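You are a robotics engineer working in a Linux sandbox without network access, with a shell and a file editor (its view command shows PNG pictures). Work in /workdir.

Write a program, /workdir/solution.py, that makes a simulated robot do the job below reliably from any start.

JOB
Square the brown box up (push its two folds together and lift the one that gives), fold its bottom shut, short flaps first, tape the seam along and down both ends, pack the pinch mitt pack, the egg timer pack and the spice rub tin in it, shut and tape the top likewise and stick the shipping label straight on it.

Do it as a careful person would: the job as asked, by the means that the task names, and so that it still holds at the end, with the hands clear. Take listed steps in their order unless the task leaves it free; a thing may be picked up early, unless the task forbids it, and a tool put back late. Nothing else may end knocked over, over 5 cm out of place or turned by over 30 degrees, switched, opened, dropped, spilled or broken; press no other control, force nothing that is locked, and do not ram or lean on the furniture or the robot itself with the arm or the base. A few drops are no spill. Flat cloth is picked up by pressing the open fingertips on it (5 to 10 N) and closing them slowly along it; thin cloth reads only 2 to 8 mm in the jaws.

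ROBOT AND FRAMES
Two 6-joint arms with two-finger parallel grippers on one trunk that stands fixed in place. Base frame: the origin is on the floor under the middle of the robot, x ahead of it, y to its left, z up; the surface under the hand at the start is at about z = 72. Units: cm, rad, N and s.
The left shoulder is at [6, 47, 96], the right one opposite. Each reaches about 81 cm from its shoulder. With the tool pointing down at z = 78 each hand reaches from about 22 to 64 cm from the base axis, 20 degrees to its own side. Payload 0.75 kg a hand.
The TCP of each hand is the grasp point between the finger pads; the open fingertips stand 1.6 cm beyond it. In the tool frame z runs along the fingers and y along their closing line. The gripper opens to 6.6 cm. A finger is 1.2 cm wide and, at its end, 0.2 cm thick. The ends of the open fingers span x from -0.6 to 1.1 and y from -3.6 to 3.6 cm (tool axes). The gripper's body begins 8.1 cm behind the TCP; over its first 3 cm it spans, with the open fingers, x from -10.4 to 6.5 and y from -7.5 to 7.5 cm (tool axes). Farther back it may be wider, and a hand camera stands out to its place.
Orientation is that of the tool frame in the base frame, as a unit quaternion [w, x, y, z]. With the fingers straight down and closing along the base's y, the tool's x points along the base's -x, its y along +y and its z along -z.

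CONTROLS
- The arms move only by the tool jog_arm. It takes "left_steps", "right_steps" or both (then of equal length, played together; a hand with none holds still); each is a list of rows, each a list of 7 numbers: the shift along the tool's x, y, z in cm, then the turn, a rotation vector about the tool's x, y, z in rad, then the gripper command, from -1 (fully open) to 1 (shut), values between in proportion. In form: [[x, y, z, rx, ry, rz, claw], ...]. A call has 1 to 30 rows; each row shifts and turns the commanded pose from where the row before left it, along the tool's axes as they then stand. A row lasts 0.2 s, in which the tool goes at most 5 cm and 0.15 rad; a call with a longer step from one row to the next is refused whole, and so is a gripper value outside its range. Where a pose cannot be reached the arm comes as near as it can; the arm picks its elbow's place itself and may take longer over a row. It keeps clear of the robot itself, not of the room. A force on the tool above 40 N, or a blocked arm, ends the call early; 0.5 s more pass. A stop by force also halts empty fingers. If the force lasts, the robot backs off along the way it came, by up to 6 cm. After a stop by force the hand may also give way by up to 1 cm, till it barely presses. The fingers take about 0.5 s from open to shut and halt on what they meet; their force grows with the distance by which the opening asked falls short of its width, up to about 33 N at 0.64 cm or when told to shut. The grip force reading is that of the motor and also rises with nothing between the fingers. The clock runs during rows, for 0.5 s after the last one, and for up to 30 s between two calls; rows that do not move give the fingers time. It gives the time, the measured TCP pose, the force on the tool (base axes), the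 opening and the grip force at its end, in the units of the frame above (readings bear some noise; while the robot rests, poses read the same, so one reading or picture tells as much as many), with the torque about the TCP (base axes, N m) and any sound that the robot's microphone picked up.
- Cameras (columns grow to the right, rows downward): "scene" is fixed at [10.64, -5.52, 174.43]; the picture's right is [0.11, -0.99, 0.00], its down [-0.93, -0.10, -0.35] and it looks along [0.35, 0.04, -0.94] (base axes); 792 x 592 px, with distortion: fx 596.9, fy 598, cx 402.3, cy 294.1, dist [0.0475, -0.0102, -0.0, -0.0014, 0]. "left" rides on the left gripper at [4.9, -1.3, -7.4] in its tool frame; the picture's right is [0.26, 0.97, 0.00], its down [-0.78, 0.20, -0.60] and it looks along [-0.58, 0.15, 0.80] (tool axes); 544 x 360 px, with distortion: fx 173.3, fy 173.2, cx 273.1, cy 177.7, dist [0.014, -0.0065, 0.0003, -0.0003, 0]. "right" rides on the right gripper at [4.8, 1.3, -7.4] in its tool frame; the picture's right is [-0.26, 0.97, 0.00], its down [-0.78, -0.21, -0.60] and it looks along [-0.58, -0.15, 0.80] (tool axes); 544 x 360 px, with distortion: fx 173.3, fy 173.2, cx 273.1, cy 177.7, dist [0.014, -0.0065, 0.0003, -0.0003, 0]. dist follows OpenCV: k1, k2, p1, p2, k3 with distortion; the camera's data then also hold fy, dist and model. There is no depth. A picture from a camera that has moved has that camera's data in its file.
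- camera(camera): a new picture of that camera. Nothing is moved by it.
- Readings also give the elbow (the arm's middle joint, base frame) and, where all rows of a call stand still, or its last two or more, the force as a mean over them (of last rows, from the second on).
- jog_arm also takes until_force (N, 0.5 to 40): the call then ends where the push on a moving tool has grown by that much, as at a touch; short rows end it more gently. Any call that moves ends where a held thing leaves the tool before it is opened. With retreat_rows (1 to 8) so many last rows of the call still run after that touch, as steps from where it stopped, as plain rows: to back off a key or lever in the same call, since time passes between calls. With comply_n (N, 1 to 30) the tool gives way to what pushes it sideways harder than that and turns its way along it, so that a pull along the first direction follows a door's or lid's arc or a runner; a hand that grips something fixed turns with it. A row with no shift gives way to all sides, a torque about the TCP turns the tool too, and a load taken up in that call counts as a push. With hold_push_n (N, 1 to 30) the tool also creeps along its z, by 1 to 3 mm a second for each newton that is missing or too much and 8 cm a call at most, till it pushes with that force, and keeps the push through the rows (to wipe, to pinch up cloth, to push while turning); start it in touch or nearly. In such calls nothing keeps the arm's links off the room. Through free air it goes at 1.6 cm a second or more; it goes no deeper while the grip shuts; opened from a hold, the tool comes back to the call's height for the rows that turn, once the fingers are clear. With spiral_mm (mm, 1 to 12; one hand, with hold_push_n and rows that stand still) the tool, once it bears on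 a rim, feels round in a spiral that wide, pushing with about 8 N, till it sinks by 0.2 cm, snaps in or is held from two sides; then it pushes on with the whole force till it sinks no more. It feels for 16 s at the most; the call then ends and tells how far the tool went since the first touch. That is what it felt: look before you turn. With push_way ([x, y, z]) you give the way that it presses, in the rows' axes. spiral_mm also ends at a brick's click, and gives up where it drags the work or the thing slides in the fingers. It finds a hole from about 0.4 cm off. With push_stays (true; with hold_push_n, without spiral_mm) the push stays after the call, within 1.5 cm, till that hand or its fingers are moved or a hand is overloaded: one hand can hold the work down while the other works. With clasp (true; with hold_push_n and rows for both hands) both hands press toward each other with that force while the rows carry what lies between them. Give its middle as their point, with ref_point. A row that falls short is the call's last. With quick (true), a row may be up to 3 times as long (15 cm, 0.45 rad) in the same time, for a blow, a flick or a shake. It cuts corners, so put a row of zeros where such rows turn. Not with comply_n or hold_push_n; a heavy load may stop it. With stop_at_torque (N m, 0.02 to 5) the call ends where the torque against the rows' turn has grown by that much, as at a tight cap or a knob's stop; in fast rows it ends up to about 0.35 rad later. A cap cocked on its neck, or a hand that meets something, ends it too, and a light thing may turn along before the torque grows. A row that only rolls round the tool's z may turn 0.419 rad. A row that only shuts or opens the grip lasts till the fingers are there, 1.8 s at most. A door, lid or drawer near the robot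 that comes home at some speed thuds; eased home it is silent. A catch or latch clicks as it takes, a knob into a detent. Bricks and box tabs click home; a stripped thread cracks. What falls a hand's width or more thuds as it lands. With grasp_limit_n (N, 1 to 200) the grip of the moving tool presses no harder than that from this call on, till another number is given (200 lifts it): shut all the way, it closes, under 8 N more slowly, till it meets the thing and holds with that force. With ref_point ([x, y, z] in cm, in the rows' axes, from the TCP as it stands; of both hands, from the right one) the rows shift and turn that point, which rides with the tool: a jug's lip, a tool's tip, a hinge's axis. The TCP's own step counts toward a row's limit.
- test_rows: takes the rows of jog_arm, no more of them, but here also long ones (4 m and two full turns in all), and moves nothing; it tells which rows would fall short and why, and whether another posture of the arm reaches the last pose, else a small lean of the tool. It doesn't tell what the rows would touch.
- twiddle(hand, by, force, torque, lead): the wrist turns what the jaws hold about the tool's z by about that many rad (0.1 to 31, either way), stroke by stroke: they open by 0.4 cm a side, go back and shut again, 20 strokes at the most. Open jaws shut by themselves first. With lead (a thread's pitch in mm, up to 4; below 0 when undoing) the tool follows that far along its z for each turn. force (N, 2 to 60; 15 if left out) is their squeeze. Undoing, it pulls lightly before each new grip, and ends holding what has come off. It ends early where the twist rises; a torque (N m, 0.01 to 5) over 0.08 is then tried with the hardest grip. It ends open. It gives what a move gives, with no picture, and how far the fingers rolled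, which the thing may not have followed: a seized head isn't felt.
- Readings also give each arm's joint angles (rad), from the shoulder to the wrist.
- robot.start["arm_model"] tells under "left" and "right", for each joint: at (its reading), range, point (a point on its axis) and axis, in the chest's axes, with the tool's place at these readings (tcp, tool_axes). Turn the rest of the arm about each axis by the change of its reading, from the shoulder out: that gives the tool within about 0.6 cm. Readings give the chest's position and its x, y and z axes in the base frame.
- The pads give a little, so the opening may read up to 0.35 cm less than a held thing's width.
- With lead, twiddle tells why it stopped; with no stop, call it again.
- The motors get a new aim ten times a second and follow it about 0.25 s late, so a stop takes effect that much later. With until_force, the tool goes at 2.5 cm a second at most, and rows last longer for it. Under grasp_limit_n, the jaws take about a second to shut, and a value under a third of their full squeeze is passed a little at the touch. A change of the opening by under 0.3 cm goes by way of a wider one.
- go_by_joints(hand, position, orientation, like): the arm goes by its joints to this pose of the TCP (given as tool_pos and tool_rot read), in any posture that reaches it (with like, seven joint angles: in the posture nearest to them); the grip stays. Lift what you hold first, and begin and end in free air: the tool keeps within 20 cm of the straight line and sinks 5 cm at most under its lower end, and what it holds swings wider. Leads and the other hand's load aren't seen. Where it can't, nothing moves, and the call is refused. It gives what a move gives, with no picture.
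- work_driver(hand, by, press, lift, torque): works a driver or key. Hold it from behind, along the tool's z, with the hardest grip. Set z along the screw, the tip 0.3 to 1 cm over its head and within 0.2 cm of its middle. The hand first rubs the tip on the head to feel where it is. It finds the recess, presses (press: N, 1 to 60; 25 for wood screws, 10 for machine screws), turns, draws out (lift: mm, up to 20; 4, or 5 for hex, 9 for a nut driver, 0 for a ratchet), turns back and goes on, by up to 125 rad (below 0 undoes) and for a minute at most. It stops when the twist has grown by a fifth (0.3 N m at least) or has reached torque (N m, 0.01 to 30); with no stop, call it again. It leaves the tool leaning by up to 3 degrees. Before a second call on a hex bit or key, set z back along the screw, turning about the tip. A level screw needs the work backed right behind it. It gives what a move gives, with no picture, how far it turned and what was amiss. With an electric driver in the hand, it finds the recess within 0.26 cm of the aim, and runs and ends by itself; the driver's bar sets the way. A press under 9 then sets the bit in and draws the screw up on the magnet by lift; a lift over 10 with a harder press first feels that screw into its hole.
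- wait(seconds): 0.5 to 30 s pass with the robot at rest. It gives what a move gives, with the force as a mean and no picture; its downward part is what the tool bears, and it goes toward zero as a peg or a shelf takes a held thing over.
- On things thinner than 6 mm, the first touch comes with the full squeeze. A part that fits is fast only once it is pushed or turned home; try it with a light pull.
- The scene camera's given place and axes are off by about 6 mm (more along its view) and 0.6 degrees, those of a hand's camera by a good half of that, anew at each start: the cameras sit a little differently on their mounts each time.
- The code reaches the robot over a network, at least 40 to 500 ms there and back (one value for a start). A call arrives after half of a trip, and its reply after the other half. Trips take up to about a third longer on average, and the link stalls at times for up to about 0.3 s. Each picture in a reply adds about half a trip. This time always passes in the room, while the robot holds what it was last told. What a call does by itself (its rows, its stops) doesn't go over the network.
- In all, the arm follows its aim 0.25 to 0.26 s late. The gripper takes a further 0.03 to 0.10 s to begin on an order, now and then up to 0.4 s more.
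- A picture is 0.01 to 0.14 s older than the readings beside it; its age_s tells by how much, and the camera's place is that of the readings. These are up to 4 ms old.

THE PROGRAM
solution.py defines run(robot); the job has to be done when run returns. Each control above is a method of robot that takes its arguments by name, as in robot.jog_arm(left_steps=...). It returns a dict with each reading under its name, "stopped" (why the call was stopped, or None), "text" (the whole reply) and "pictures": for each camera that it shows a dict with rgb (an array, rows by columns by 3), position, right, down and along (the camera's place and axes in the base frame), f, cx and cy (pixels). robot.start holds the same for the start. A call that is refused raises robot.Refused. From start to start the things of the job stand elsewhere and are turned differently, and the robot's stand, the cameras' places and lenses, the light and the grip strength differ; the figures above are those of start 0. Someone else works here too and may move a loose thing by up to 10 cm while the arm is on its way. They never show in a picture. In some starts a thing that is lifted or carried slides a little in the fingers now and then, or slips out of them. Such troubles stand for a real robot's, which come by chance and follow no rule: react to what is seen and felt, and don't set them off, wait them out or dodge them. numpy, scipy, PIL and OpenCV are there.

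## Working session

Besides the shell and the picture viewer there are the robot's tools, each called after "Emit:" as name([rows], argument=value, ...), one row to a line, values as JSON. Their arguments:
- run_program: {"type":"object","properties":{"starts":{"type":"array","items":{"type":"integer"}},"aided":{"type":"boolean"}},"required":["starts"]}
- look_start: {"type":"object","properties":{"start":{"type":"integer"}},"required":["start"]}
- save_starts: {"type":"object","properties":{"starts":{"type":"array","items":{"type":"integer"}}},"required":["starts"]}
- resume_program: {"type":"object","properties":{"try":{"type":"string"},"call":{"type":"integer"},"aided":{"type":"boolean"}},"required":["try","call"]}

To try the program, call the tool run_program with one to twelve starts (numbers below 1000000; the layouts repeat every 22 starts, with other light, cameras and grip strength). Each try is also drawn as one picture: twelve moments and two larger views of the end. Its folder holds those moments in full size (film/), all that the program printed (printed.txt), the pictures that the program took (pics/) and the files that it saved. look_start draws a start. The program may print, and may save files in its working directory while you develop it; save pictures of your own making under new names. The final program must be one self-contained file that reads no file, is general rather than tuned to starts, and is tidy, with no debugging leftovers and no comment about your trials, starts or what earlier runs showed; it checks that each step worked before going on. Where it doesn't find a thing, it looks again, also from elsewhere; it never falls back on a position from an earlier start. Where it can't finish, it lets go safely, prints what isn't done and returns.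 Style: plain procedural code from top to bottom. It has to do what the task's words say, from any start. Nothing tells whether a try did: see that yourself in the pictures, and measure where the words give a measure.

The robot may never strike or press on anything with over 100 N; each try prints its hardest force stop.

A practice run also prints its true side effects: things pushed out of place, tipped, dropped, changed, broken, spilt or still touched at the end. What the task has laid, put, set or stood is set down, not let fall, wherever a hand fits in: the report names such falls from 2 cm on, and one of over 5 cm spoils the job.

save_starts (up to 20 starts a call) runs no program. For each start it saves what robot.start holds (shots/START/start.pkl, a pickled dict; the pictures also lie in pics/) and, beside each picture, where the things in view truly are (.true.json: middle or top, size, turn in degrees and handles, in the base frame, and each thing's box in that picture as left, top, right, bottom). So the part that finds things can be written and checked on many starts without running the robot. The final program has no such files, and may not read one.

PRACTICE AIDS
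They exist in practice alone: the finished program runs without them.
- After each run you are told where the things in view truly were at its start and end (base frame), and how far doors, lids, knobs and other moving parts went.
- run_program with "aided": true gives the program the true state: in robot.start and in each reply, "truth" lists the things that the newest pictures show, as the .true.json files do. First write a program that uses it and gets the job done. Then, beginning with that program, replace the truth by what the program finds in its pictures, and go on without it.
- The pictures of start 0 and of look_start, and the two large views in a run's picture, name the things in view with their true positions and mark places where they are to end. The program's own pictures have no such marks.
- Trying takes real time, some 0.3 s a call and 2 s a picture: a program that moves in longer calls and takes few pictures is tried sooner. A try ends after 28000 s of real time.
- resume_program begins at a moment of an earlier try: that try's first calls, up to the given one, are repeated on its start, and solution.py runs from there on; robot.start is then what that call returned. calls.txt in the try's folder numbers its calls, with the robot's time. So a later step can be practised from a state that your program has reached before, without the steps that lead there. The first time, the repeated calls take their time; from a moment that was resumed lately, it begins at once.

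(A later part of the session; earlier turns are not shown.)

```bash
cd /workdir && wc -l src/* dev/*.py dev/*.sh && ls runs | tail -5
```

```text
  151 src/10_geo.py
  184 src/20_move.py
  110 src/25_plan.py
  158 src/30_see.py
   88 src/40_flat.py
   33 src/45_survey.py
   71 dev/base0.py
   46 dev/base1.py
   23 dev/e1.py
   38 dev/e10.py
   21 dev/e2.py
   27 dev/e3.py
   25 dev/e4.py
   20 dev/e5.py
   27 dev/e6.py
    9 dev/e7.py
   16 dev/e8.py
   13 dev/e9.py
   23 dev/gunlib.py
   44 dev/harness.py
   27 dev/kin.py
   27 dev/load.py
   19 dev/mont.py
   20 dev/plot.py
   10 dev/t10.py
   20 dev/t11.py
   29 dev/t12.py
   42 dev/t13.py
   20 dev/t14.py
    8 dev/t15.py
    6 dev/t2.py
   39 dev/t3.py
   28 dev/t4.py
   14 dev/t5.py
   25 dev/t6.py
    9 dev/t7.py
   22 dev/t8.py
   21 dev/t9.py
   20 dev/t_kin.py
   18 dev/tab.py
   16 dev/vis0.py
    6 dev/mk.sh
 1573 total
017_start3
018_start3
019_start3
020_start3
021_start3
```

```bash
cd /workdir && cat src/10_geo.py src/20_move.py
```

```text
import cv2
import numpy as np
from scipy.optimize import least_squares
from scipy.spatial.transform import Rotation

HANDS = ('left', 'right')
TABLE = 72.0
UP = np.array([0.0, 0.0, 1.0])
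S = {}  # the robot, its last readings, where each hand is aimed, and what has been measured


class Trouble(Exception):
    """A step that could not be done."""


# ---------------------------------------------------------------- geometry

def V(*values):
    return np.array(values, float)


def unit(v):
    v = np.asarray(v, float)
    return v / np.linalg.norm(v)


def cosd(degrees):
    return np.cos(np.radians(degrees))


def sind(degrees):
    return np.sin(np.radians(degrees))


def wrap(angle):
    return (angle + np.pi) % (2 * np.pi) - np.pi


def rot(vector):
    return cv2.Rodrigues(np.asarray(vector, float))[0]


def rotvec(R):
    return Rotation.from_matrix(R).as_rotvec()


def turn(axis, degrees):
    return rot(unit(axis) * np.radians(degrees))


def rz(a):
    c, s = np.cos(a), np.sin(a)
    return np.array([[c, -s, 0], [s, c, 0], [0, 0, 1]])


def ry(a):
    c, s = np.cos(a), np.sin(a)
    return np.array([[c, 0, s], [0, 1, 0], [-s, 0, c]])


def frame(z, y):
    """Tool axes with the fingers along z, closing as nearly as can be along y."""
    z = unit(z)
    y = unit(y - z * np.dot(y, z))
    return np.column_stack([np.cross(y, z), y, z])


def leaning(toward, degrees):
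    """The direction straight down, tilted toward a level direction."""
    return -UP * cosd(degrees) + unit(toward) * sind(degrees)


def at_tip(point, R, y=0.0):
    """The tool pose that puts the fingertips (or the one at this tool y) at a point."""
    return point - R @ V(0.25, y, 1.6), R


def shifted(tool, by):
    return tool[0] + by, tool[1]


# ---------------------------------------------------------------- arm kinematics

SIDE = {'left': -1.0, 'right': 1.0}
UPPER, FORE, HAND, CRANK = 30.59, 30.0, 19.97, 0.1974
Q_LOW = V(-3.0, -1.75, 0.15, -3.0, -1.78, -3.0)
Q_HIGH = V(3.0, 1.18, 3.0, 3.0, 2.14, 3.0)


def shoulder(hand):
    return V(6, -47 * SIDE[hand], 96)


def arm_points(hand, q):
    """Elbow, wrist, TCP and tool axes at these joint angles."""
    s = SIDE[hand]
    waist = rz(s * q[0])
    elbow = shoulder(hand) + waist @ ry(q[1] + CRANK)[:, 2] * UPPER
    forearm = waist @ ry(q[1] + q[2])
    wrist = elbow + forearm[:, 2] * FORE
    R = forearm @ rz(s * q[3]) @ ry(q[4]) @ rz(s * q[5])
    return elbow, wrist, wrist + R[:, 2] * HAND, R


def forward(hand, q):
    return arm_points(hand, q)[2:]


def postures(hand, p, R):
    """Both elbow-up sets of joint angles for a tool pose; none if it is out of reach."""
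    s = SIDE[hand]
    w = p - R[:, 2] * HAND - shoulder(hand)
    d = np.linalg.norm(w)
    if not 5 < d < UPPER + FORE - 0.02:
        return []
    heading, lean = np.arctan2(w[1], w[0]), np.arctan2(np.hypot(w[0], w[1]), w[2])
    a = np.arccos((UPPER ** 2 + d * d - FORE ** 2) / (2 * UPPER * d))
    b = np.arccos((FORE ** 2 + d * d - UPPER ** 2) / (2 * FORE * d))
    M = (rz(heading) @ ry(lean + b)).T @ R
    bend = np.arccos(np.clip(M[2, 2], -1, 1))
    u, v = np.arctan2(M[1, 2], M[0, 2]), np.arctan2(M[2, 1], -M[2, 0])
    return [V(s * heading, lean - a - CRANK, a + b + CRANK, s * wrap(u + flip), sign * bend, s * wrap(v + flip))
            for flip, sign in ((0, 1), (np.pi, -1))]


def nearest_posture(hand, p, R, near):
    found = [near + wrap(q - near) for q in postures(hand, p, R)]
    return min(found, key=lambda q: np.abs(q - near).sum()) if found else None


def allowed(q, margin=0.0):
    return q is not None and bool((q > Q_LOW + margin).all() and (q < Q_HIGH - margin).all())


def true_pose(hand, q, error=None):
    """Where the tool really is at these joint readings. The error: joint offsets, shift, turn, camera mount."""
    error = S['error'][hand] if error is None else error
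    p, R = forward(hand, q + error[:6])
    return p + error[6:9], rot(error[9:12]) @ R


def joints_for(hand, tool, near=None):
    """The joint readings that really put the tool at a pose: those next to near, or else all allowed ones."""
    error = S['error'][hand]
    p, R = tool[0] - error[6:9], rot(-error[9:12]) @ tool[1]
    if near is None:
        return [q - error[:6] for q in postures(hand, p, R) if allowed(q - error[:6])]
    q = nearest_posture(hand, p, R, near + error[:6])
    return None if q is None else q - error[:6]


# ---------------------------------------------------------------- motion

def begin(robot):
    S.update(robot=robot, reading=robot.start, grip={}, aim={}, sent={}, held={},
             drift={hand: np.zeros(6) for hand in HANDS},
             error={hand: np.zeros(18) for hand in HANDS},
             room={'table': [block((60, 0, TABLE - 10), (200, 300, 20))], 'bench': [block((0, 0, 73), (39, 130, 21))],
                   'leaflet': [block((76, -20, 85), (30, 70, 28))]})
    for hand in HANDS:
        take_stock(hand)
        S['grip'][hand] = 6.6


def read_pose(hand):
    w, x, y, z = S['reading'][hand + '_tool_rot']
    return V(*S['reading'][hand + '_tool_pos']), Rotation.from_quat([x, y, z, w]).as_matrix()


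def joints(hand):
    """The measured joint angles, refined by the finer reading of the tool's pose."""
    q = np.delete(S['reading'][hand + '_joint angles'], 2)
    fine = nearest_posture(hand, *read_pose(hand), q)
    return fine if fine is not None and np.abs(fine - q).max() < 0.03 else q


def pose(hand):
    return true_pose(hand, joints(hand))


def aim(hand):
    return true_pose(hand, S['aim'][hand])


def tip(hand, y=0.0):
    p, R = pose(hand)
    return p + R @ V(0.25, y, 1.6)


def gap(hand):
    return S['reading'][hand + '_finger_gap']


def force(hand):
    return V(*S['reading'].get(hand + '_mean force', S['reading'][hand + '_ft_force']))


def between(a, b, share):
    return a[0] + (b[0] - a[0]) * share, a[1] @ rot(rotvec(a[1].T @ b[1]) * share)


def follow(hand, tools, q):
    """Joint angles along a run of tool poses, or None where the arm cannot keep to it."""
    path = []
    for tool in tools:
        new = joints_for(hand, tool, q)
        if not allowed(new) or np.abs(new - q).max() > 0.9:
            return None
        path.append(new)
        q = new
    return path


def straight(start, ways, step, twist):
    """Rows along straight lines through each hand's waypoints; the hands pass their waypoints together."""
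    rows, last = {hand: [] for hand in ways}, dict(start)
    for i in range(max(len(way) for way in ways.values())):
        goal = {hand: way[min(i, len(way) - 1)] for hand, way in ways.items()}
        n = max(max(np.linalg.norm(goal[h][0] - last[h][0]) / step,
                    np.linalg.norm(rotvec(last[h][1].T @ goal[h][1])) / twist) for h in ways)
        n = max(1, int(np.ceil(n - 1e-6)))
        for hand in ways:
            rows[hand] += [between(last[hand], goal[hand], k / n) for k in range(1, n + 1)]
        last = goal
    return rows


def order_for(hand, q, drift):
    """The pose to command so that the soft joints come to rest at q, against their weight and friction."""
    def energy(q):
        elbow, wrist, p = arm_points(hand, q)[:3]
        return (0.43 * elbow[2] + 0.24 * wrist[2] + 0.26 * p[2]) / 30

    sag = V(0, 1, 0.88, 1, 1, 0) * V(*[energy(q) - energy(q + 1e-3 * e) for e in np.eye(6)]) / 1e-3
    friction = V(0.1, 0.14 + 0.62 * abs(sag[1]), 0.38, 0.15, 0.16, 0.12)
    return forward(hand, q + np.radians(friction * drift - sag))


def take_stock(hand):
    """Takes the hand, which must touch nothing, to be aimed where it is."""
    S['aim'][hand] = joints(hand)
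    S['sent'][hand] = order_for(hand, S['aim'][hand], S['drift'][hand])


def orders_along(hand, path):
    """The poses to command along a joint path, and the way that each joint last moved."""
    orders, last, drift = [], S['aim'][hand], S['drift'][hand]
    for q in path:
        drift = np.clip(drift + (q - last) / 0.002, -1, 1)
        orders.append((order_for(hand, q, drift), drift))
        last = q
    return orders


def play(paths, rest=1, **options):
    """Runs joint paths as rows of jog_arm. Returns why it stopped early, or None."""
    count = max(len(path) for path in paths.values()) + rest
    paths = {hand: list(path) + [path[-1]] * (count - len(path)) for hand, path in paths.items()}
    orders = {hand: orders_along(hand, path) for hand, path in paths.items()}
    plan, last = [], S['sent']
    for i in range(count):
        goal = {hand: orders[hand][i][0] for hand in paths}
        parts = straight(last, {hand: [goal[hand]] for hand in paths}, 4.95, 0.149)
        plan += [(i, dict(zip(parts, part))) for part in zip(*parts.values())]
        last = goal
    size = int(np.ceil(len(plan) / np.ceil(len(plan) / 30)))
    for first in range(0, len(plan), size):
        part, rows = plan[first:first + size], {}
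        lines = {hand: [S['sent'][hand]] + [goal[hand] for _, goal in part] for hand in paths}
        for hand, line in lines.items():
            claw = float(np.clip(1 - S['grip'][hand] / 3.3, -1, 1))
            rows[hand + '_steps'] = [[*map(float, R0.T @ (p - p0)), *map(float, rotvec(R0.T @ R)), claw]
                                     for (p0, R0), (p, R) in zip(line, line[1:])]
        S['reading'] = S['robot'].jog_arm(**rows, **options)
        stopped = S['reading']['stopped']
        if any(np.linalg.norm(line[-1][0] - read_pose(hand)[0]) > 5.5 for hand, line in lines.items()):
            stopped = stopped or 'fell short'
        for hand, line in lines.items():
            if stopped:
                S['drift'][hand] = np.zeros(6)
                take_stock(hand)
            else:
                S['sent'][hand], S['drift'][hand] = line[-1], orders[hand][part[-1][0]][1]
                S['aim'][hand] = nearest_posture(hand, *forward(hand, paths[hand][part[-1][0]]), joints(hand))
        if stopped:
            return stopped
    return None


def move(left=None, right=None, step=3.0, twist=0.12, grips=None, rest=1, **options):
    """Moves one hand or both along straight lines to a tool pose, or through a list of them."""
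    S['grip'].update(grips or {})
    ways = {hand: way if isinstance(way, list) else [way]
            for hand, way in (('left', left), ('right', right)) if way is not None}
    for hand in grips or {}:
        ways.setdefault(hand, [aim(hand)])
    rows = straight({hand: aim(hand) for hand in ways}, ways, step, twist)
    paths = {hand: follow(hand, rows[hand], S['aim'][hand]) for hand in ways}
    for hand in ways:
        if paths[hand] is None:
            raise Trouble('the %s hand cannot follow its way' % hand)
    return play(paths, rest, **options)


def set_grip(hand, opening, rest=3, **options):
    S['grip'][hand] = opening
    return play({hand: [S['aim'][hand]]}, rest, **options)


def joint_line(hand, start, goal):
    """Evenly spaced joint angles from start to goal, no row longer than jog_arm takes."""
    fine = [forward(hand, start + (goal - start) * k / 12) for k in range(13)]
    need = max(max(np.linalg.norm(b[0] - a[0]) / 4.2, np.linalg.norm(rotvec(a[1].T @ b[1])) / 0.135)
               for a, b in zip(fine, fine[1:]))
    n = int(max(12 * need, np.abs(goal - start).max() / 0.2)) + 1
    return [start + (goal - start) * k / n for k in range(1, n + 1)]


def settle(*hands, within=0.2, tries=2):
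    """Takes up what is left of the lag of hands that touch nothing."""
    goals = {hand: aim(hand) for hand in hands}
    for _ in range(tries):
        off = [hand for hand, (p, R) in goals.items()
               if np.linalg.norm(p - pose(hand)[0]) > within or np.linalg.norm(rotvec(R @ pose(hand)[1].T)) > 0.015]
        for hand in off:
            take_stock(hand)
        if not off or move(**{hand: goals[hand] for hand in off}, step=1.5):
            return


def touch(hand, by, newtons=6.0, step=0.4):
    """Shifts a hand slowly until it meets something. Tells whether it did."""
    return move(**{hand: shifted(aim(hand), by)}, step=step, until_force=newtons) is not None
```

```bash
cd /workdir && cat src/25_plan.py src/30_see.py src/40_flat.py src/45_survey.py
```

```text
# ---------------------------------------------------------------- keeping clear of things

def hand_points(hand, opening):
    """Points on the outside of the gripper, in tool axes."""
    half = opening / 2
    one_side = [(-0.4, half, 1.6), (0.9, half, 1.6), (-1.3, half + 1.1, -2), (2.0, half + 1.1, -2),
                (-2.3, half + 2.2, -5.5), (3.3, half + 2.2, -5.5), (-2.3, half, -5.5), (3.3, half, -5.5),
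                (-2, 7.5, -8.1), (2, 7.5, -8.1), (-2, 7.5, -11), (2, 7.5, -11), (-2, 3.7, -8.1), (2, 3.7, -8.1),
                (4.5, 3, -10.5), (-10.4, 2.2, -11.8), (-8.5, 2.2, -10), (-6, 2.2, -12), (-7.5, 2.2, -15.5),
                (3, 3, -15), (-3, 3, -15), (3, 3.5, -21), (-3, 3.5, -21)]
    lens = [(x, SIDE[hand] * y, z) for x, y, z in ((6.5, 1.3, -8), (5, 1.3, -6.9), (5.5, 2.6, -8), (5.5, 0, -8))]
    return np.vstack([one_side, V(*one_side) * V(1, -1, 1), lens])


def arm_cloud(hand, q, opening=None):
    """Points on the gripper, on what it holds and under the forearm."""
    elbow, wrist = arm_points(hand, q)[:2]
    p, R = true_pose(hand, q)
    points = hand_points(hand, S['grip'][hand] if opening is None else opening)
    points = np.vstack([points, S['held'].get(hand, np.zeros((0, 3)))])
    return np.vstack([points @ R.T + p, [elbow + (wrist - elbow) * t - 3.5 * UP for t in (0.3, 0.55, 0.8)]])


def block(middle, size, R=np.eye(3)):
    return V(*middle), R, V(*size) / 2


def clearance(points, blocks):
    """The least distance of any point from any block; below zero where one is inside."""
    least = np.inf
    for middle, R, half in blocks:
        d = np.abs((points - middle) @ R) - half
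        least = min(least, (np.linalg.norm(np.maximum(d, 0), axis=1) + np.minimum(d.max(1), 0)).min())
    return least


def room(without=()):
    return [one for name, blocks in S['room'].items() if name not in without for one in blocks]


def other_arm(hand):
    """Blocks around the other hand and its forearm."""
    other = HANDS[hand == 'left']
    elbow, wrist, p, R = arm_points(other, S['aim'][other])
    blocks = [block(p + R @ V(0.3, 0, -3), (5, S['grip'][other] + 4, 9), R), block(p + R @ V(1.5, 0, -9.5), (9, 15, 4), R),
              block(p + R @ V(-3.5, 0, -13), (14, 6, 6), R), block(p + R @ V(0, 0, -19), (7, 7, 8), R),
              block((elbow + wrist) / 2, (7, 7, 30), frame(wrist - elbow, np.cross(UP, wrist - elbow)))]
    if other in S['held']:
        low, high = S['held'][other].min(0), S['held'][other].max(0)
        blocks.append(block(p + R @ (low + high) / 2, high - low, R))
    return blocks


def path_clearance(hand, path, blocks):
    return clearance(np.vstack([arm_cloud(hand, q) for q in path]), blocks)


def pointing(hand, p, target, roll=0.0):
    """Joint angles that put the tool at p, pointing at a target, with this angle of the last joint."""
    z = unit(target - p)
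    for q in sorted(postures(hand, p, frame(z, V(0.3, 1, 0.1))), key=lambda q: abs(q[3])):
        q[5] = roll
        if allowed(q, 0.1):
            return q
    return None


def raised(hand, q, by):
    p, R = true_pose(hand, q)
    back = unit((shoulder(hand) - p) * V(1, 1, 0))
    for draw in (0, 0.5, 1):
        up = joints_for(hand, (p + (UP + draw * back) * by, R), q)
        if allowed(up):
            return up
    return q


def travel(hand, goal, opening=None, without=(), margin=2.5):
    """Takes a hand through free air to a tool pose or to joint angles, by the joints and clear of things."""
    if opening is not None:
        S['grip'][hand] = opening
    start, blocks = S['aim'][hand], room(without) + other_arm(hand)
    goals = joints_for(hand, goal) if isinstance(goal, tuple) else [goal]
    if not goals:
        raise Trouble('a place is out of the %s hand\'s reach' % hand)
    end = min(goals, key=lambda q: np.abs(q - start).sum() + abs(q[3]))
    need = min(margin, path_clearance(hand, [start], blocks) - 0.3, path_clearance(hand, [end], blocks) - 0.3)
    routes = [[]] + [[raised(hand, start, by), raised(hand, end, by)] for by in (5, 10, 18)]
    for x, y, z in ((32, 22, 106), (30, 36, 108)):
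        p = V(x, -y * SIDE[hand], z)
        via = pointing(hand, p, p - UP, (start[5] + end[5]) / 2)
        routes += [[via], [raised(hand, start, 10), via, raised(hand, end, 10)]]
    best = (-np.inf, None)
    for route in routes:
        stops = [start] + route + [end]
        path = [q for a, b in zip(stops, stops[1:]) for q in joint_line(hand, a, b)]
        best = max(best, (path_clearance(hand, path, blocks), path), key=lambda entry: entry[0])
        if best[0] >= need:
            break
    if best[0] < min(need, 0.5) - 0.7:
        raise Trouble('the %s hand finds no free way' % hand)
    if play({hand: best[1]}) and play({hand: joint_line(hand, S['aim'][hand], end)}):
        raise Trouble('the %s hand was stopped on its way' % hand)


def park(hand):
    p = V(30, -34 * SIDE[hand], 104)
    travel(hand, pointing(hand, p, p - UP))


# ---------------------------------------------------------------- cameras

FINGER_PARTS = (((0.1, 0, 1.7), (1.5, 0.3, 1.7), (3.0, 0, -4.3), (2.9, 1.6, -4.3), (-1.4, 0, -5.5), (-0.5, 0, -6.6)),
                ((3.6, 0, -5.0), (3.3, 2.2, -4.5), (3.4, 2.4, -6.0), (3.0, 0, -6.7), (-0.5, 0, -6.7), (2.8, 2.0, -6.9)))


def project(cam, points):
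    d = np.asarray(points, float) - cam['position']
    z = np.maximum(d @ cam['along'], 0.05)
    x, y = np.clip(d @ cam['right'] / z, -6, 6), np.clip(d @ cam['down'] / z, -6, 6)
    k1, k2, p1, p2 = cam['dist'][:4]
    r2 = np.minimum(x * x + y * y, 3.8)
    radial = 1 + k1 * r2 + k2 * r2 * r2
    return np.stack([cam['cx'] + cam['f'] * (x * radial + 2 * p1 * x * y + p2 * (r2 + 2 * x * x)),
                     cam['cy'] + cam['fy'] * (y * radial + p1 * (r2 + 2 * y * y) + 2 * p2 * x * y)], -1)


def rays(cam, pixels):
    K = np.array([[cam['f'], 0, cam['cx']], [0, cam['fy'], cam['cy']], [0, 0, 1.0]])
    flat = cv2.undistortPoints(np.asarray(pixels, float).reshape(-1, 1, 2), K, V(*cam['dist'])).reshape(-1, 2)
    return flat[:, :1] * cam['right'] + flat[:, 1:] * cam['down'] + cam['along']


def on_plane(cam, pixels, point, normal=UP):
    d = rays(cam, pixels)
    return cam['position'] + d * ((point - cam['position']) @ normal / (d @ normal))[:, None]


def sample(image, pixels):
    pixels = np.asarray(pixels, np.float32)
    if pixels.ndim == 2:
        return sample(image, pixels[None])[0]
    return cv2.remap(image, pixels[..., 0], pixels[..., 1], cv2.INTER_LINEAR)


def nudged(cam, by):
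    """The camera shifted by by[:3] and turned by by[3:] about its pivot (for a hand, the TCP)."""
    R = rot(by[3:6])
    return dict(cam, position=cam['pivot'] + by[:3] + R @ (cam['position'] - cam['pivot']),
                right=R @ cam['right'], down=R @ cam['down'], along=R @ cam['along'])


def hand_error(hand, q, error):
    """The shift and turn from a hand camera's given pose to its real one."""
    (p0, R0), (p, R) = forward(hand, q), true_pose(hand, q, error)
    return np.r_[p + R @ error[12:15] - p0, rotvec(R @ rot(error[15:18]) @ R0.T)]


def prepared(name, picture):
    """A picture with its colour planes, what the fingers leave free of it, and its corrected camera."""
    cam = {key: picture[key] for key in ('rgb', 'position', 'right', 'down', 'along', 'f', 'fy', 'cx', 'cy', 'dist')}
    cam['soft'] = cv2.GaussianBlur(picture['rgb'].astype(np.float32), (0, 0), 0.7)
    cam['hsv'] = cv2.cvtColor(cam['soft'] / 255, cv2.COLOR_RGB2HSV)
    free = np.ones(cam['rgb'].shape[:2], np.uint8)
    if name == 'scene':
        cam['pivot'], correction = cam['position'], S.get('scene error', np.zeros(6))
    else:
        p, R = read_pose(name)
        for side in (-1, 1):
            for part in FINGER_PARTS:
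                corners = (V(*part) + V(0, gap(name) / 2, 0)) * V(1, side, 1) @ R.T + p
                cv2.fillConvexPoly(free, cv2.convexHull(project(cam, corners).astype(np.int32)), 0)
        cam.update(pivot=p, joints=joints(name))
        correction = hand_error(name, cam['joints'], S['error'][name])
    cam['free'] = cv2.erode(free, np.ones((7, 7), np.uint8), borderValue=0).astype(np.float32)
    return dict(nudged(cam, correction), name=name, given=cam, pivot=cam['pivot'] + correction[:3])


def look(name):
    return prepared(name, S['robot'].camera(camera=name)['pictures'][name])


def coloured(cam, hue, saturation, value):
    """The mask of pixels within these ranges; the hue's may pass through 0 degrees."""
    h, s, v = np.moveaxis(cam['hsv'], -1, 0)
    return (((h - hue[0]) % 360 <= (hue[1] - hue[0]) % 360) & (s >= saturation[0]) & (s <= saturation[1])
            & (v >= value[0]) & (v <= value[1])).astype(np.float32)


def card_mask(cam, darkest=0.35):
    return coloured(cam, (22, 50), (0.22, 0.62), (darkest, 1))


def uncovered(cam):
    """The mask of pixels that show no dark part of the robot."""
    dark = ((cam['hsv'][..., 1] < 0.25) & (cam['hsv'][..., 2] < 0.42)).astype(np.uint8)
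    dark = cv2.dilate(cv2.morphologyEx(dark, cv2.MORPH_OPEN, np.ones((7, 7), np.uint8)), np.ones((5, 5), np.uint8))
    return cam['free'] * (1 - dark)


def edge_points(edges, spacing=0.6):
    """Points along edges (start, end, outward direction), with each one's tangent and outward direction."""
    rows = []
    for a, b, outward in edges:
        a, b = V(*a), V(*b)
        n = max(2, int(np.linalg.norm(b - a) / spacing))
        rows += [(a + (b - a) * t, unit(b - a), V(*outward)) for t in (np.arange(n) + 0.5) / n]
    return np.array(rows).transpose(1, 0, 2)


def find_edges(cam, points, tangents, outward, reach, inside, free):
    """Beside each projected point, the nearest strong edge that has the right colour on its inner side."""
    centre = project(cam, points)
    along = project(cam, points + 0.1 * tangents) - centre
    normal = np.stack([along[:, 1], -along[:, 0]], 1) / (np.linalg.norm(along, axis=1)[:, None] + 1e-9)
    normal *= np.sign(((project(cam, points + 0.1 * outward) - centre) * normal).sum(1) + 1e-9)[:, None]
    offsets = np.linspace(-reach, reach, int(min(8 * reach, 80)) + 1)
    line = centre[:, None] + offsets[None, :, None] * normal[:, None]
    step = 0.7 * normal[:, None]
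    strength = np.linalg.norm(sample(cam['soft'], line + step) - sample(cam['soft'], line - step), axis=2)
    score = np.minimum(strength, 54 + 0.1 * strength) * np.exp(-0.5 * (offsets / reach) ** 2)
    score *= sample(inside, line - 2.5 * normal[:, None]) * sample(free, line)
    best = score.argmax(1)
    return line[np.arange(len(best)), best], normal, score.max(1) > 12, sample(free, centre) > 0.5


def fit_edges(cams, shape, start, spread, inside, reaches, slack=(0.25, 0.006)):
    """Fits a shape's numbers, and a small error of each camera, to the edges in the pictures.

    shape(numbers) gives edge points, tangents and outward directions, and a function that tells which of
    them a camera can see. Returns the numbers, the cameras' errors, the count and the share of the
    visible points that lie on an edge, and the information matrix.
    """
    n = len(start)
    x0 = np.r_[start, np.zeros(6 * len(cams))]
    weight = 1 / np.r_[spread, np.tile(np.repeat(slack, 3), len(cams))]
    masks, x = [(inside(cam), uncovered(cam)) for cam in cams], x0.copy()

    def posed(x):
        return [nudged(cam, x[n + 6 * i:n + 6 * i + 6]) for i, cam in enumerate(cams)]

    for reach in reaches:
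        points, tangents, outward, seen_by = shape(x[:n])
        found, visible = [], 0
        for cam, mask in zip(posed(x), masks):
            target, normal, good, free = find_edges(cam, points, tangents, outward, reach, *mask)
            seen = seen_by(cam) & ((points - cam['position']) @ cam['along'] > 2)
            found.append((good & seen, target[good & seen], normal[good & seen]))
            visible += (seen & free).sum()

        def misses(x):
            points = shape(x[:n])[0]
            return np.concatenate([((project(cam, points[use]) - target) * normal).sum(1)
                                   for cam, (use, target, normal) in zip(posed(x), found)])

        scale = max(0.5, reach / 4)
        miss = misses(x)
        J = np.column_stack([(misses(x + 1e-4 * e) - miss) / 1e-4 for e in np.eye(len(x))])
        dx = np.zeros(len(x))
        for _ in range(8):
            w = 1 / (1 + ((miss + J @ dx) / scale) ** 2) / (2 * scale) ** 2
            information = J.T @ (J * w[:, None]) + np.diag(weight ** 2)
            dx = -np.linalg.solve(information, J.T @ (w * miss) + weight ** 2 * (x - x0))
        x = x + dx
    hits = int((np.abs(misses(x)) < 1.0).sum())
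    return x[:n], x[n:].reshape(-1, 6), hits, hits / max(visible, 1), information


# ---------------------------------------------------------------- the flat box, and measuring the arms against it

def flat_edges():
    """The edges of the flat box's upper layer: x from the lower long wall's middle toward the right fold."""
    edges = []
    for s in (1, -1):
        for a, b, outward in (((-11.6, 12.8), (3.6, 12.8), (0, 1)), ((4.4, 13.15), (27.6, 13.15), (0, 1)),
                              ((-11.7, 5.5), (-11.7, 12.6), (-1, 0)), ((27.7, 5.5), (27.7, 13), (1, 0)),
                              ((3.72, 5.5), (3.72, 12.6), (1, 0)), ((4.28, 5.5), (4.28, 12.6), (-1, 0))):
            ends = [(x, y * s, np.interp(x, (-12, 4), (0.78, 1.3))) for x, y in (a, b)]
            edges.append((*ends, (outward[0], outward[1] * s, 0)))
    return edge_points(edges)


FLAT = flat_edges()


def flat_shape(place):
    points, tangents, outward = FLAT @ rz(place[2]).T
    return points + V(place[0], place[1], TABLE), tangents, outward, lambda cam: np.ones(len(points), bool)


def search_flat(cam):
    """The place (x, y, heading) where a card-coloured rectangle of the flat box's size shows best."""
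    colour, free = card_mask(cam, 0.45), uncovered(cam)
    vote = np.where(free > 0, 2 * colour - 1, 0).astype(np.float32)
    kernel = np.full((32, 46), -1.0, np.float32)
    kernel[3:-3, 3:-3] = 0.5
    u, v = np.meshgrid(np.arange(-55, 56.0), np.arange(-45, 46.0))
    best = (-np.inf, None)
    for heading in np.radians(np.arange(-135, -44, 3)):
        grid = np.stack([u, v, 0 * u], -1) @ rz(heading).T + V(40, -20, TABLE + 1)
        score = cv2.matchTemplate(sample(vote, project(cam, grid)), kernel, cv2.TM_CCORR)
        i, j = np.unravel_index(score.argmax(), score.shape)
        middle = (grid[i + 15, j + 22] + grid[i + 16, j + 23]) / 2 - 8 * rz(heading)[:, 0]
        best = max(best, (score[i, j], (middle[0], middle[1], heading)), key=lambda entry: entry[0])
    return V(*best[1])


def camera_against_flat(cam, place):
    """How a camera's given pose has to be shifted and turned to see the flat box at this place."""
    hand, best = cam['name'] != 'scene', None
    for reaches in ((8, 5, 3, 2, 2), (18, 12, 8, 5, 3, 2, 2), (32, 24, 16, 10, 6, 3, 2, 2)):
        _, errors, hits, share, information = fit_edges([cam], lambda _: flat_shape(place), [], [], card_mask,
                                                        reaches, (1.5, 0.06) if hand else (1.5, 0.015))
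        if best is None or hits > best[0]:
            best = hits, share, nudged(cam, errors[0]), information
        if share > 0.85:
            break
    hits, share, real, information = best
    if hits < 70 or share < 0.6:
        return None
    given = cam['given']
    R = sum(np.outer(real[k], given[k]) for k in ('right', 'down', 'along'))
    shift = real['position'] - given['pivot'] - R @ (given['position'] - given['pivot'])
    floor = np.diag(np.repeat((0.15, 0.004) if hand else (0.03, 0.0005), 3) ** 2)
    weight = np.linalg.cholesky(np.linalg.inv(np.linalg.inv(information) + floor)).T
    return dict(name=cam['name'], joints=given.get('joints'), pivot=given['pivot'], place=place,
                shift=shift, turn=R, weight=weight)


ERROR_SPREAD = np.r_[np.radians([0.8, 0.8, 1.2, 2.5, 0.8, 1.8]), [0.6] * 3, [0.018] * 3, [0.2] * 3, [0.005] * 3]


def calibrate(views, place):
    """Finds the box's place and the errors of both arms and the scene camera that agree with all views."""
    spread = np.r_[[20, 20, 1], ERROR_SPREAD, ERROR_SPREAD, [0.5] * 3, [0.008] * 3]
    start = np.r_[place, np.zeros(42)]

    def misses(x):
        out = [(x - start) / spread]
        for view in views:
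            R = rz(x[2] - view['place'][2])
            pivot = R @ (view['pivot'] + view['shift'] - V(*view['place'][:2], 0)) + V(x[0], x[1], 0)
            if view['name'] == 'scene':
                model = x[39:]
            else:
                model = hand_error(view['name'], view['joints'], x[3:21] if view['name'] == 'left' else x[21:39])
            miss = view['weight'] @ np.r_[pivot - view['pivot'] - model[:3], rotvec(R @ view['turn']) - model[3:]]
            out.append(miss / (1 + miss @ miss / 40) ** 0.25)
        return np.concatenate(out)

    guess = np.r_[place, S['error']['left'], S['error']['right'], S.get('scene error', np.zeros(6))]
    x = least_squares(misses, guess, x_scale=spread, max_nfev=12).x
    S['error'], S['scene error'] = {'left': x[3:21], 'right': x[21:39]}, x[39:]
    return x[:3]


VIEWS = {'right': (((-4, -6, 24), 0.3), ((0, -22, 18), 0.0), ((-2, -18, 18), 1.6), ((-13, -6, 20), 1.7),
                   ((-2, 6, 22), 0.2), ((-4, -2, 22), -1.4)),
         'left': (((-6, 18, 24), 0.3), ((2, 26, 17), 0.0), ((0, 24, 18), 1.6), ((-12, 20, 20), 1.5),
                  ((-10, 14, 18), -1.4), ((2, 28, 26), -1.2))}


def survey():
    """Finds the flat box and looks at it from several postures of each arm, which tells the arms' errors."""
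    scene = prepared('scene', S['robot'].start['pictures']['scene'])
    place = fit_edges([scene], flat_shape, search_flat(scene), (3, 3, 0.1), card_mask, (12, 8, 5, 3, 2))[0]
    views = [view for view in [camera_against_flat(scene, place)] if view]
    S['pictures'] = [scene]
    for hand in HANDS:
        park(HANDS[hand == 'left'])
        for offset, roll in VIEWS[hand]:
            middle = V(place[0], place[1], TABLE) + 8 * rz(place[2])[:, 0]
            p = middle + offset
            p[0] = np.clip(p[0], 28, 44)
            for _ in range(8):
                q = pointing(hand, p, middle, roll)
                if q is not None and q[2] > 0.6:
                    break
                p = p + 3 * unit((shoulder(hand) - p) * V(0.3, 1, 0))
            travel(hand, q)
            S['pictures'].append(look(hand))
            view = camera_against_flat(S['pictures'][-1], place)
            if view:
                views.append(view)
                place = calibrate(views, place)
    S['flat'] = place
    return views
```

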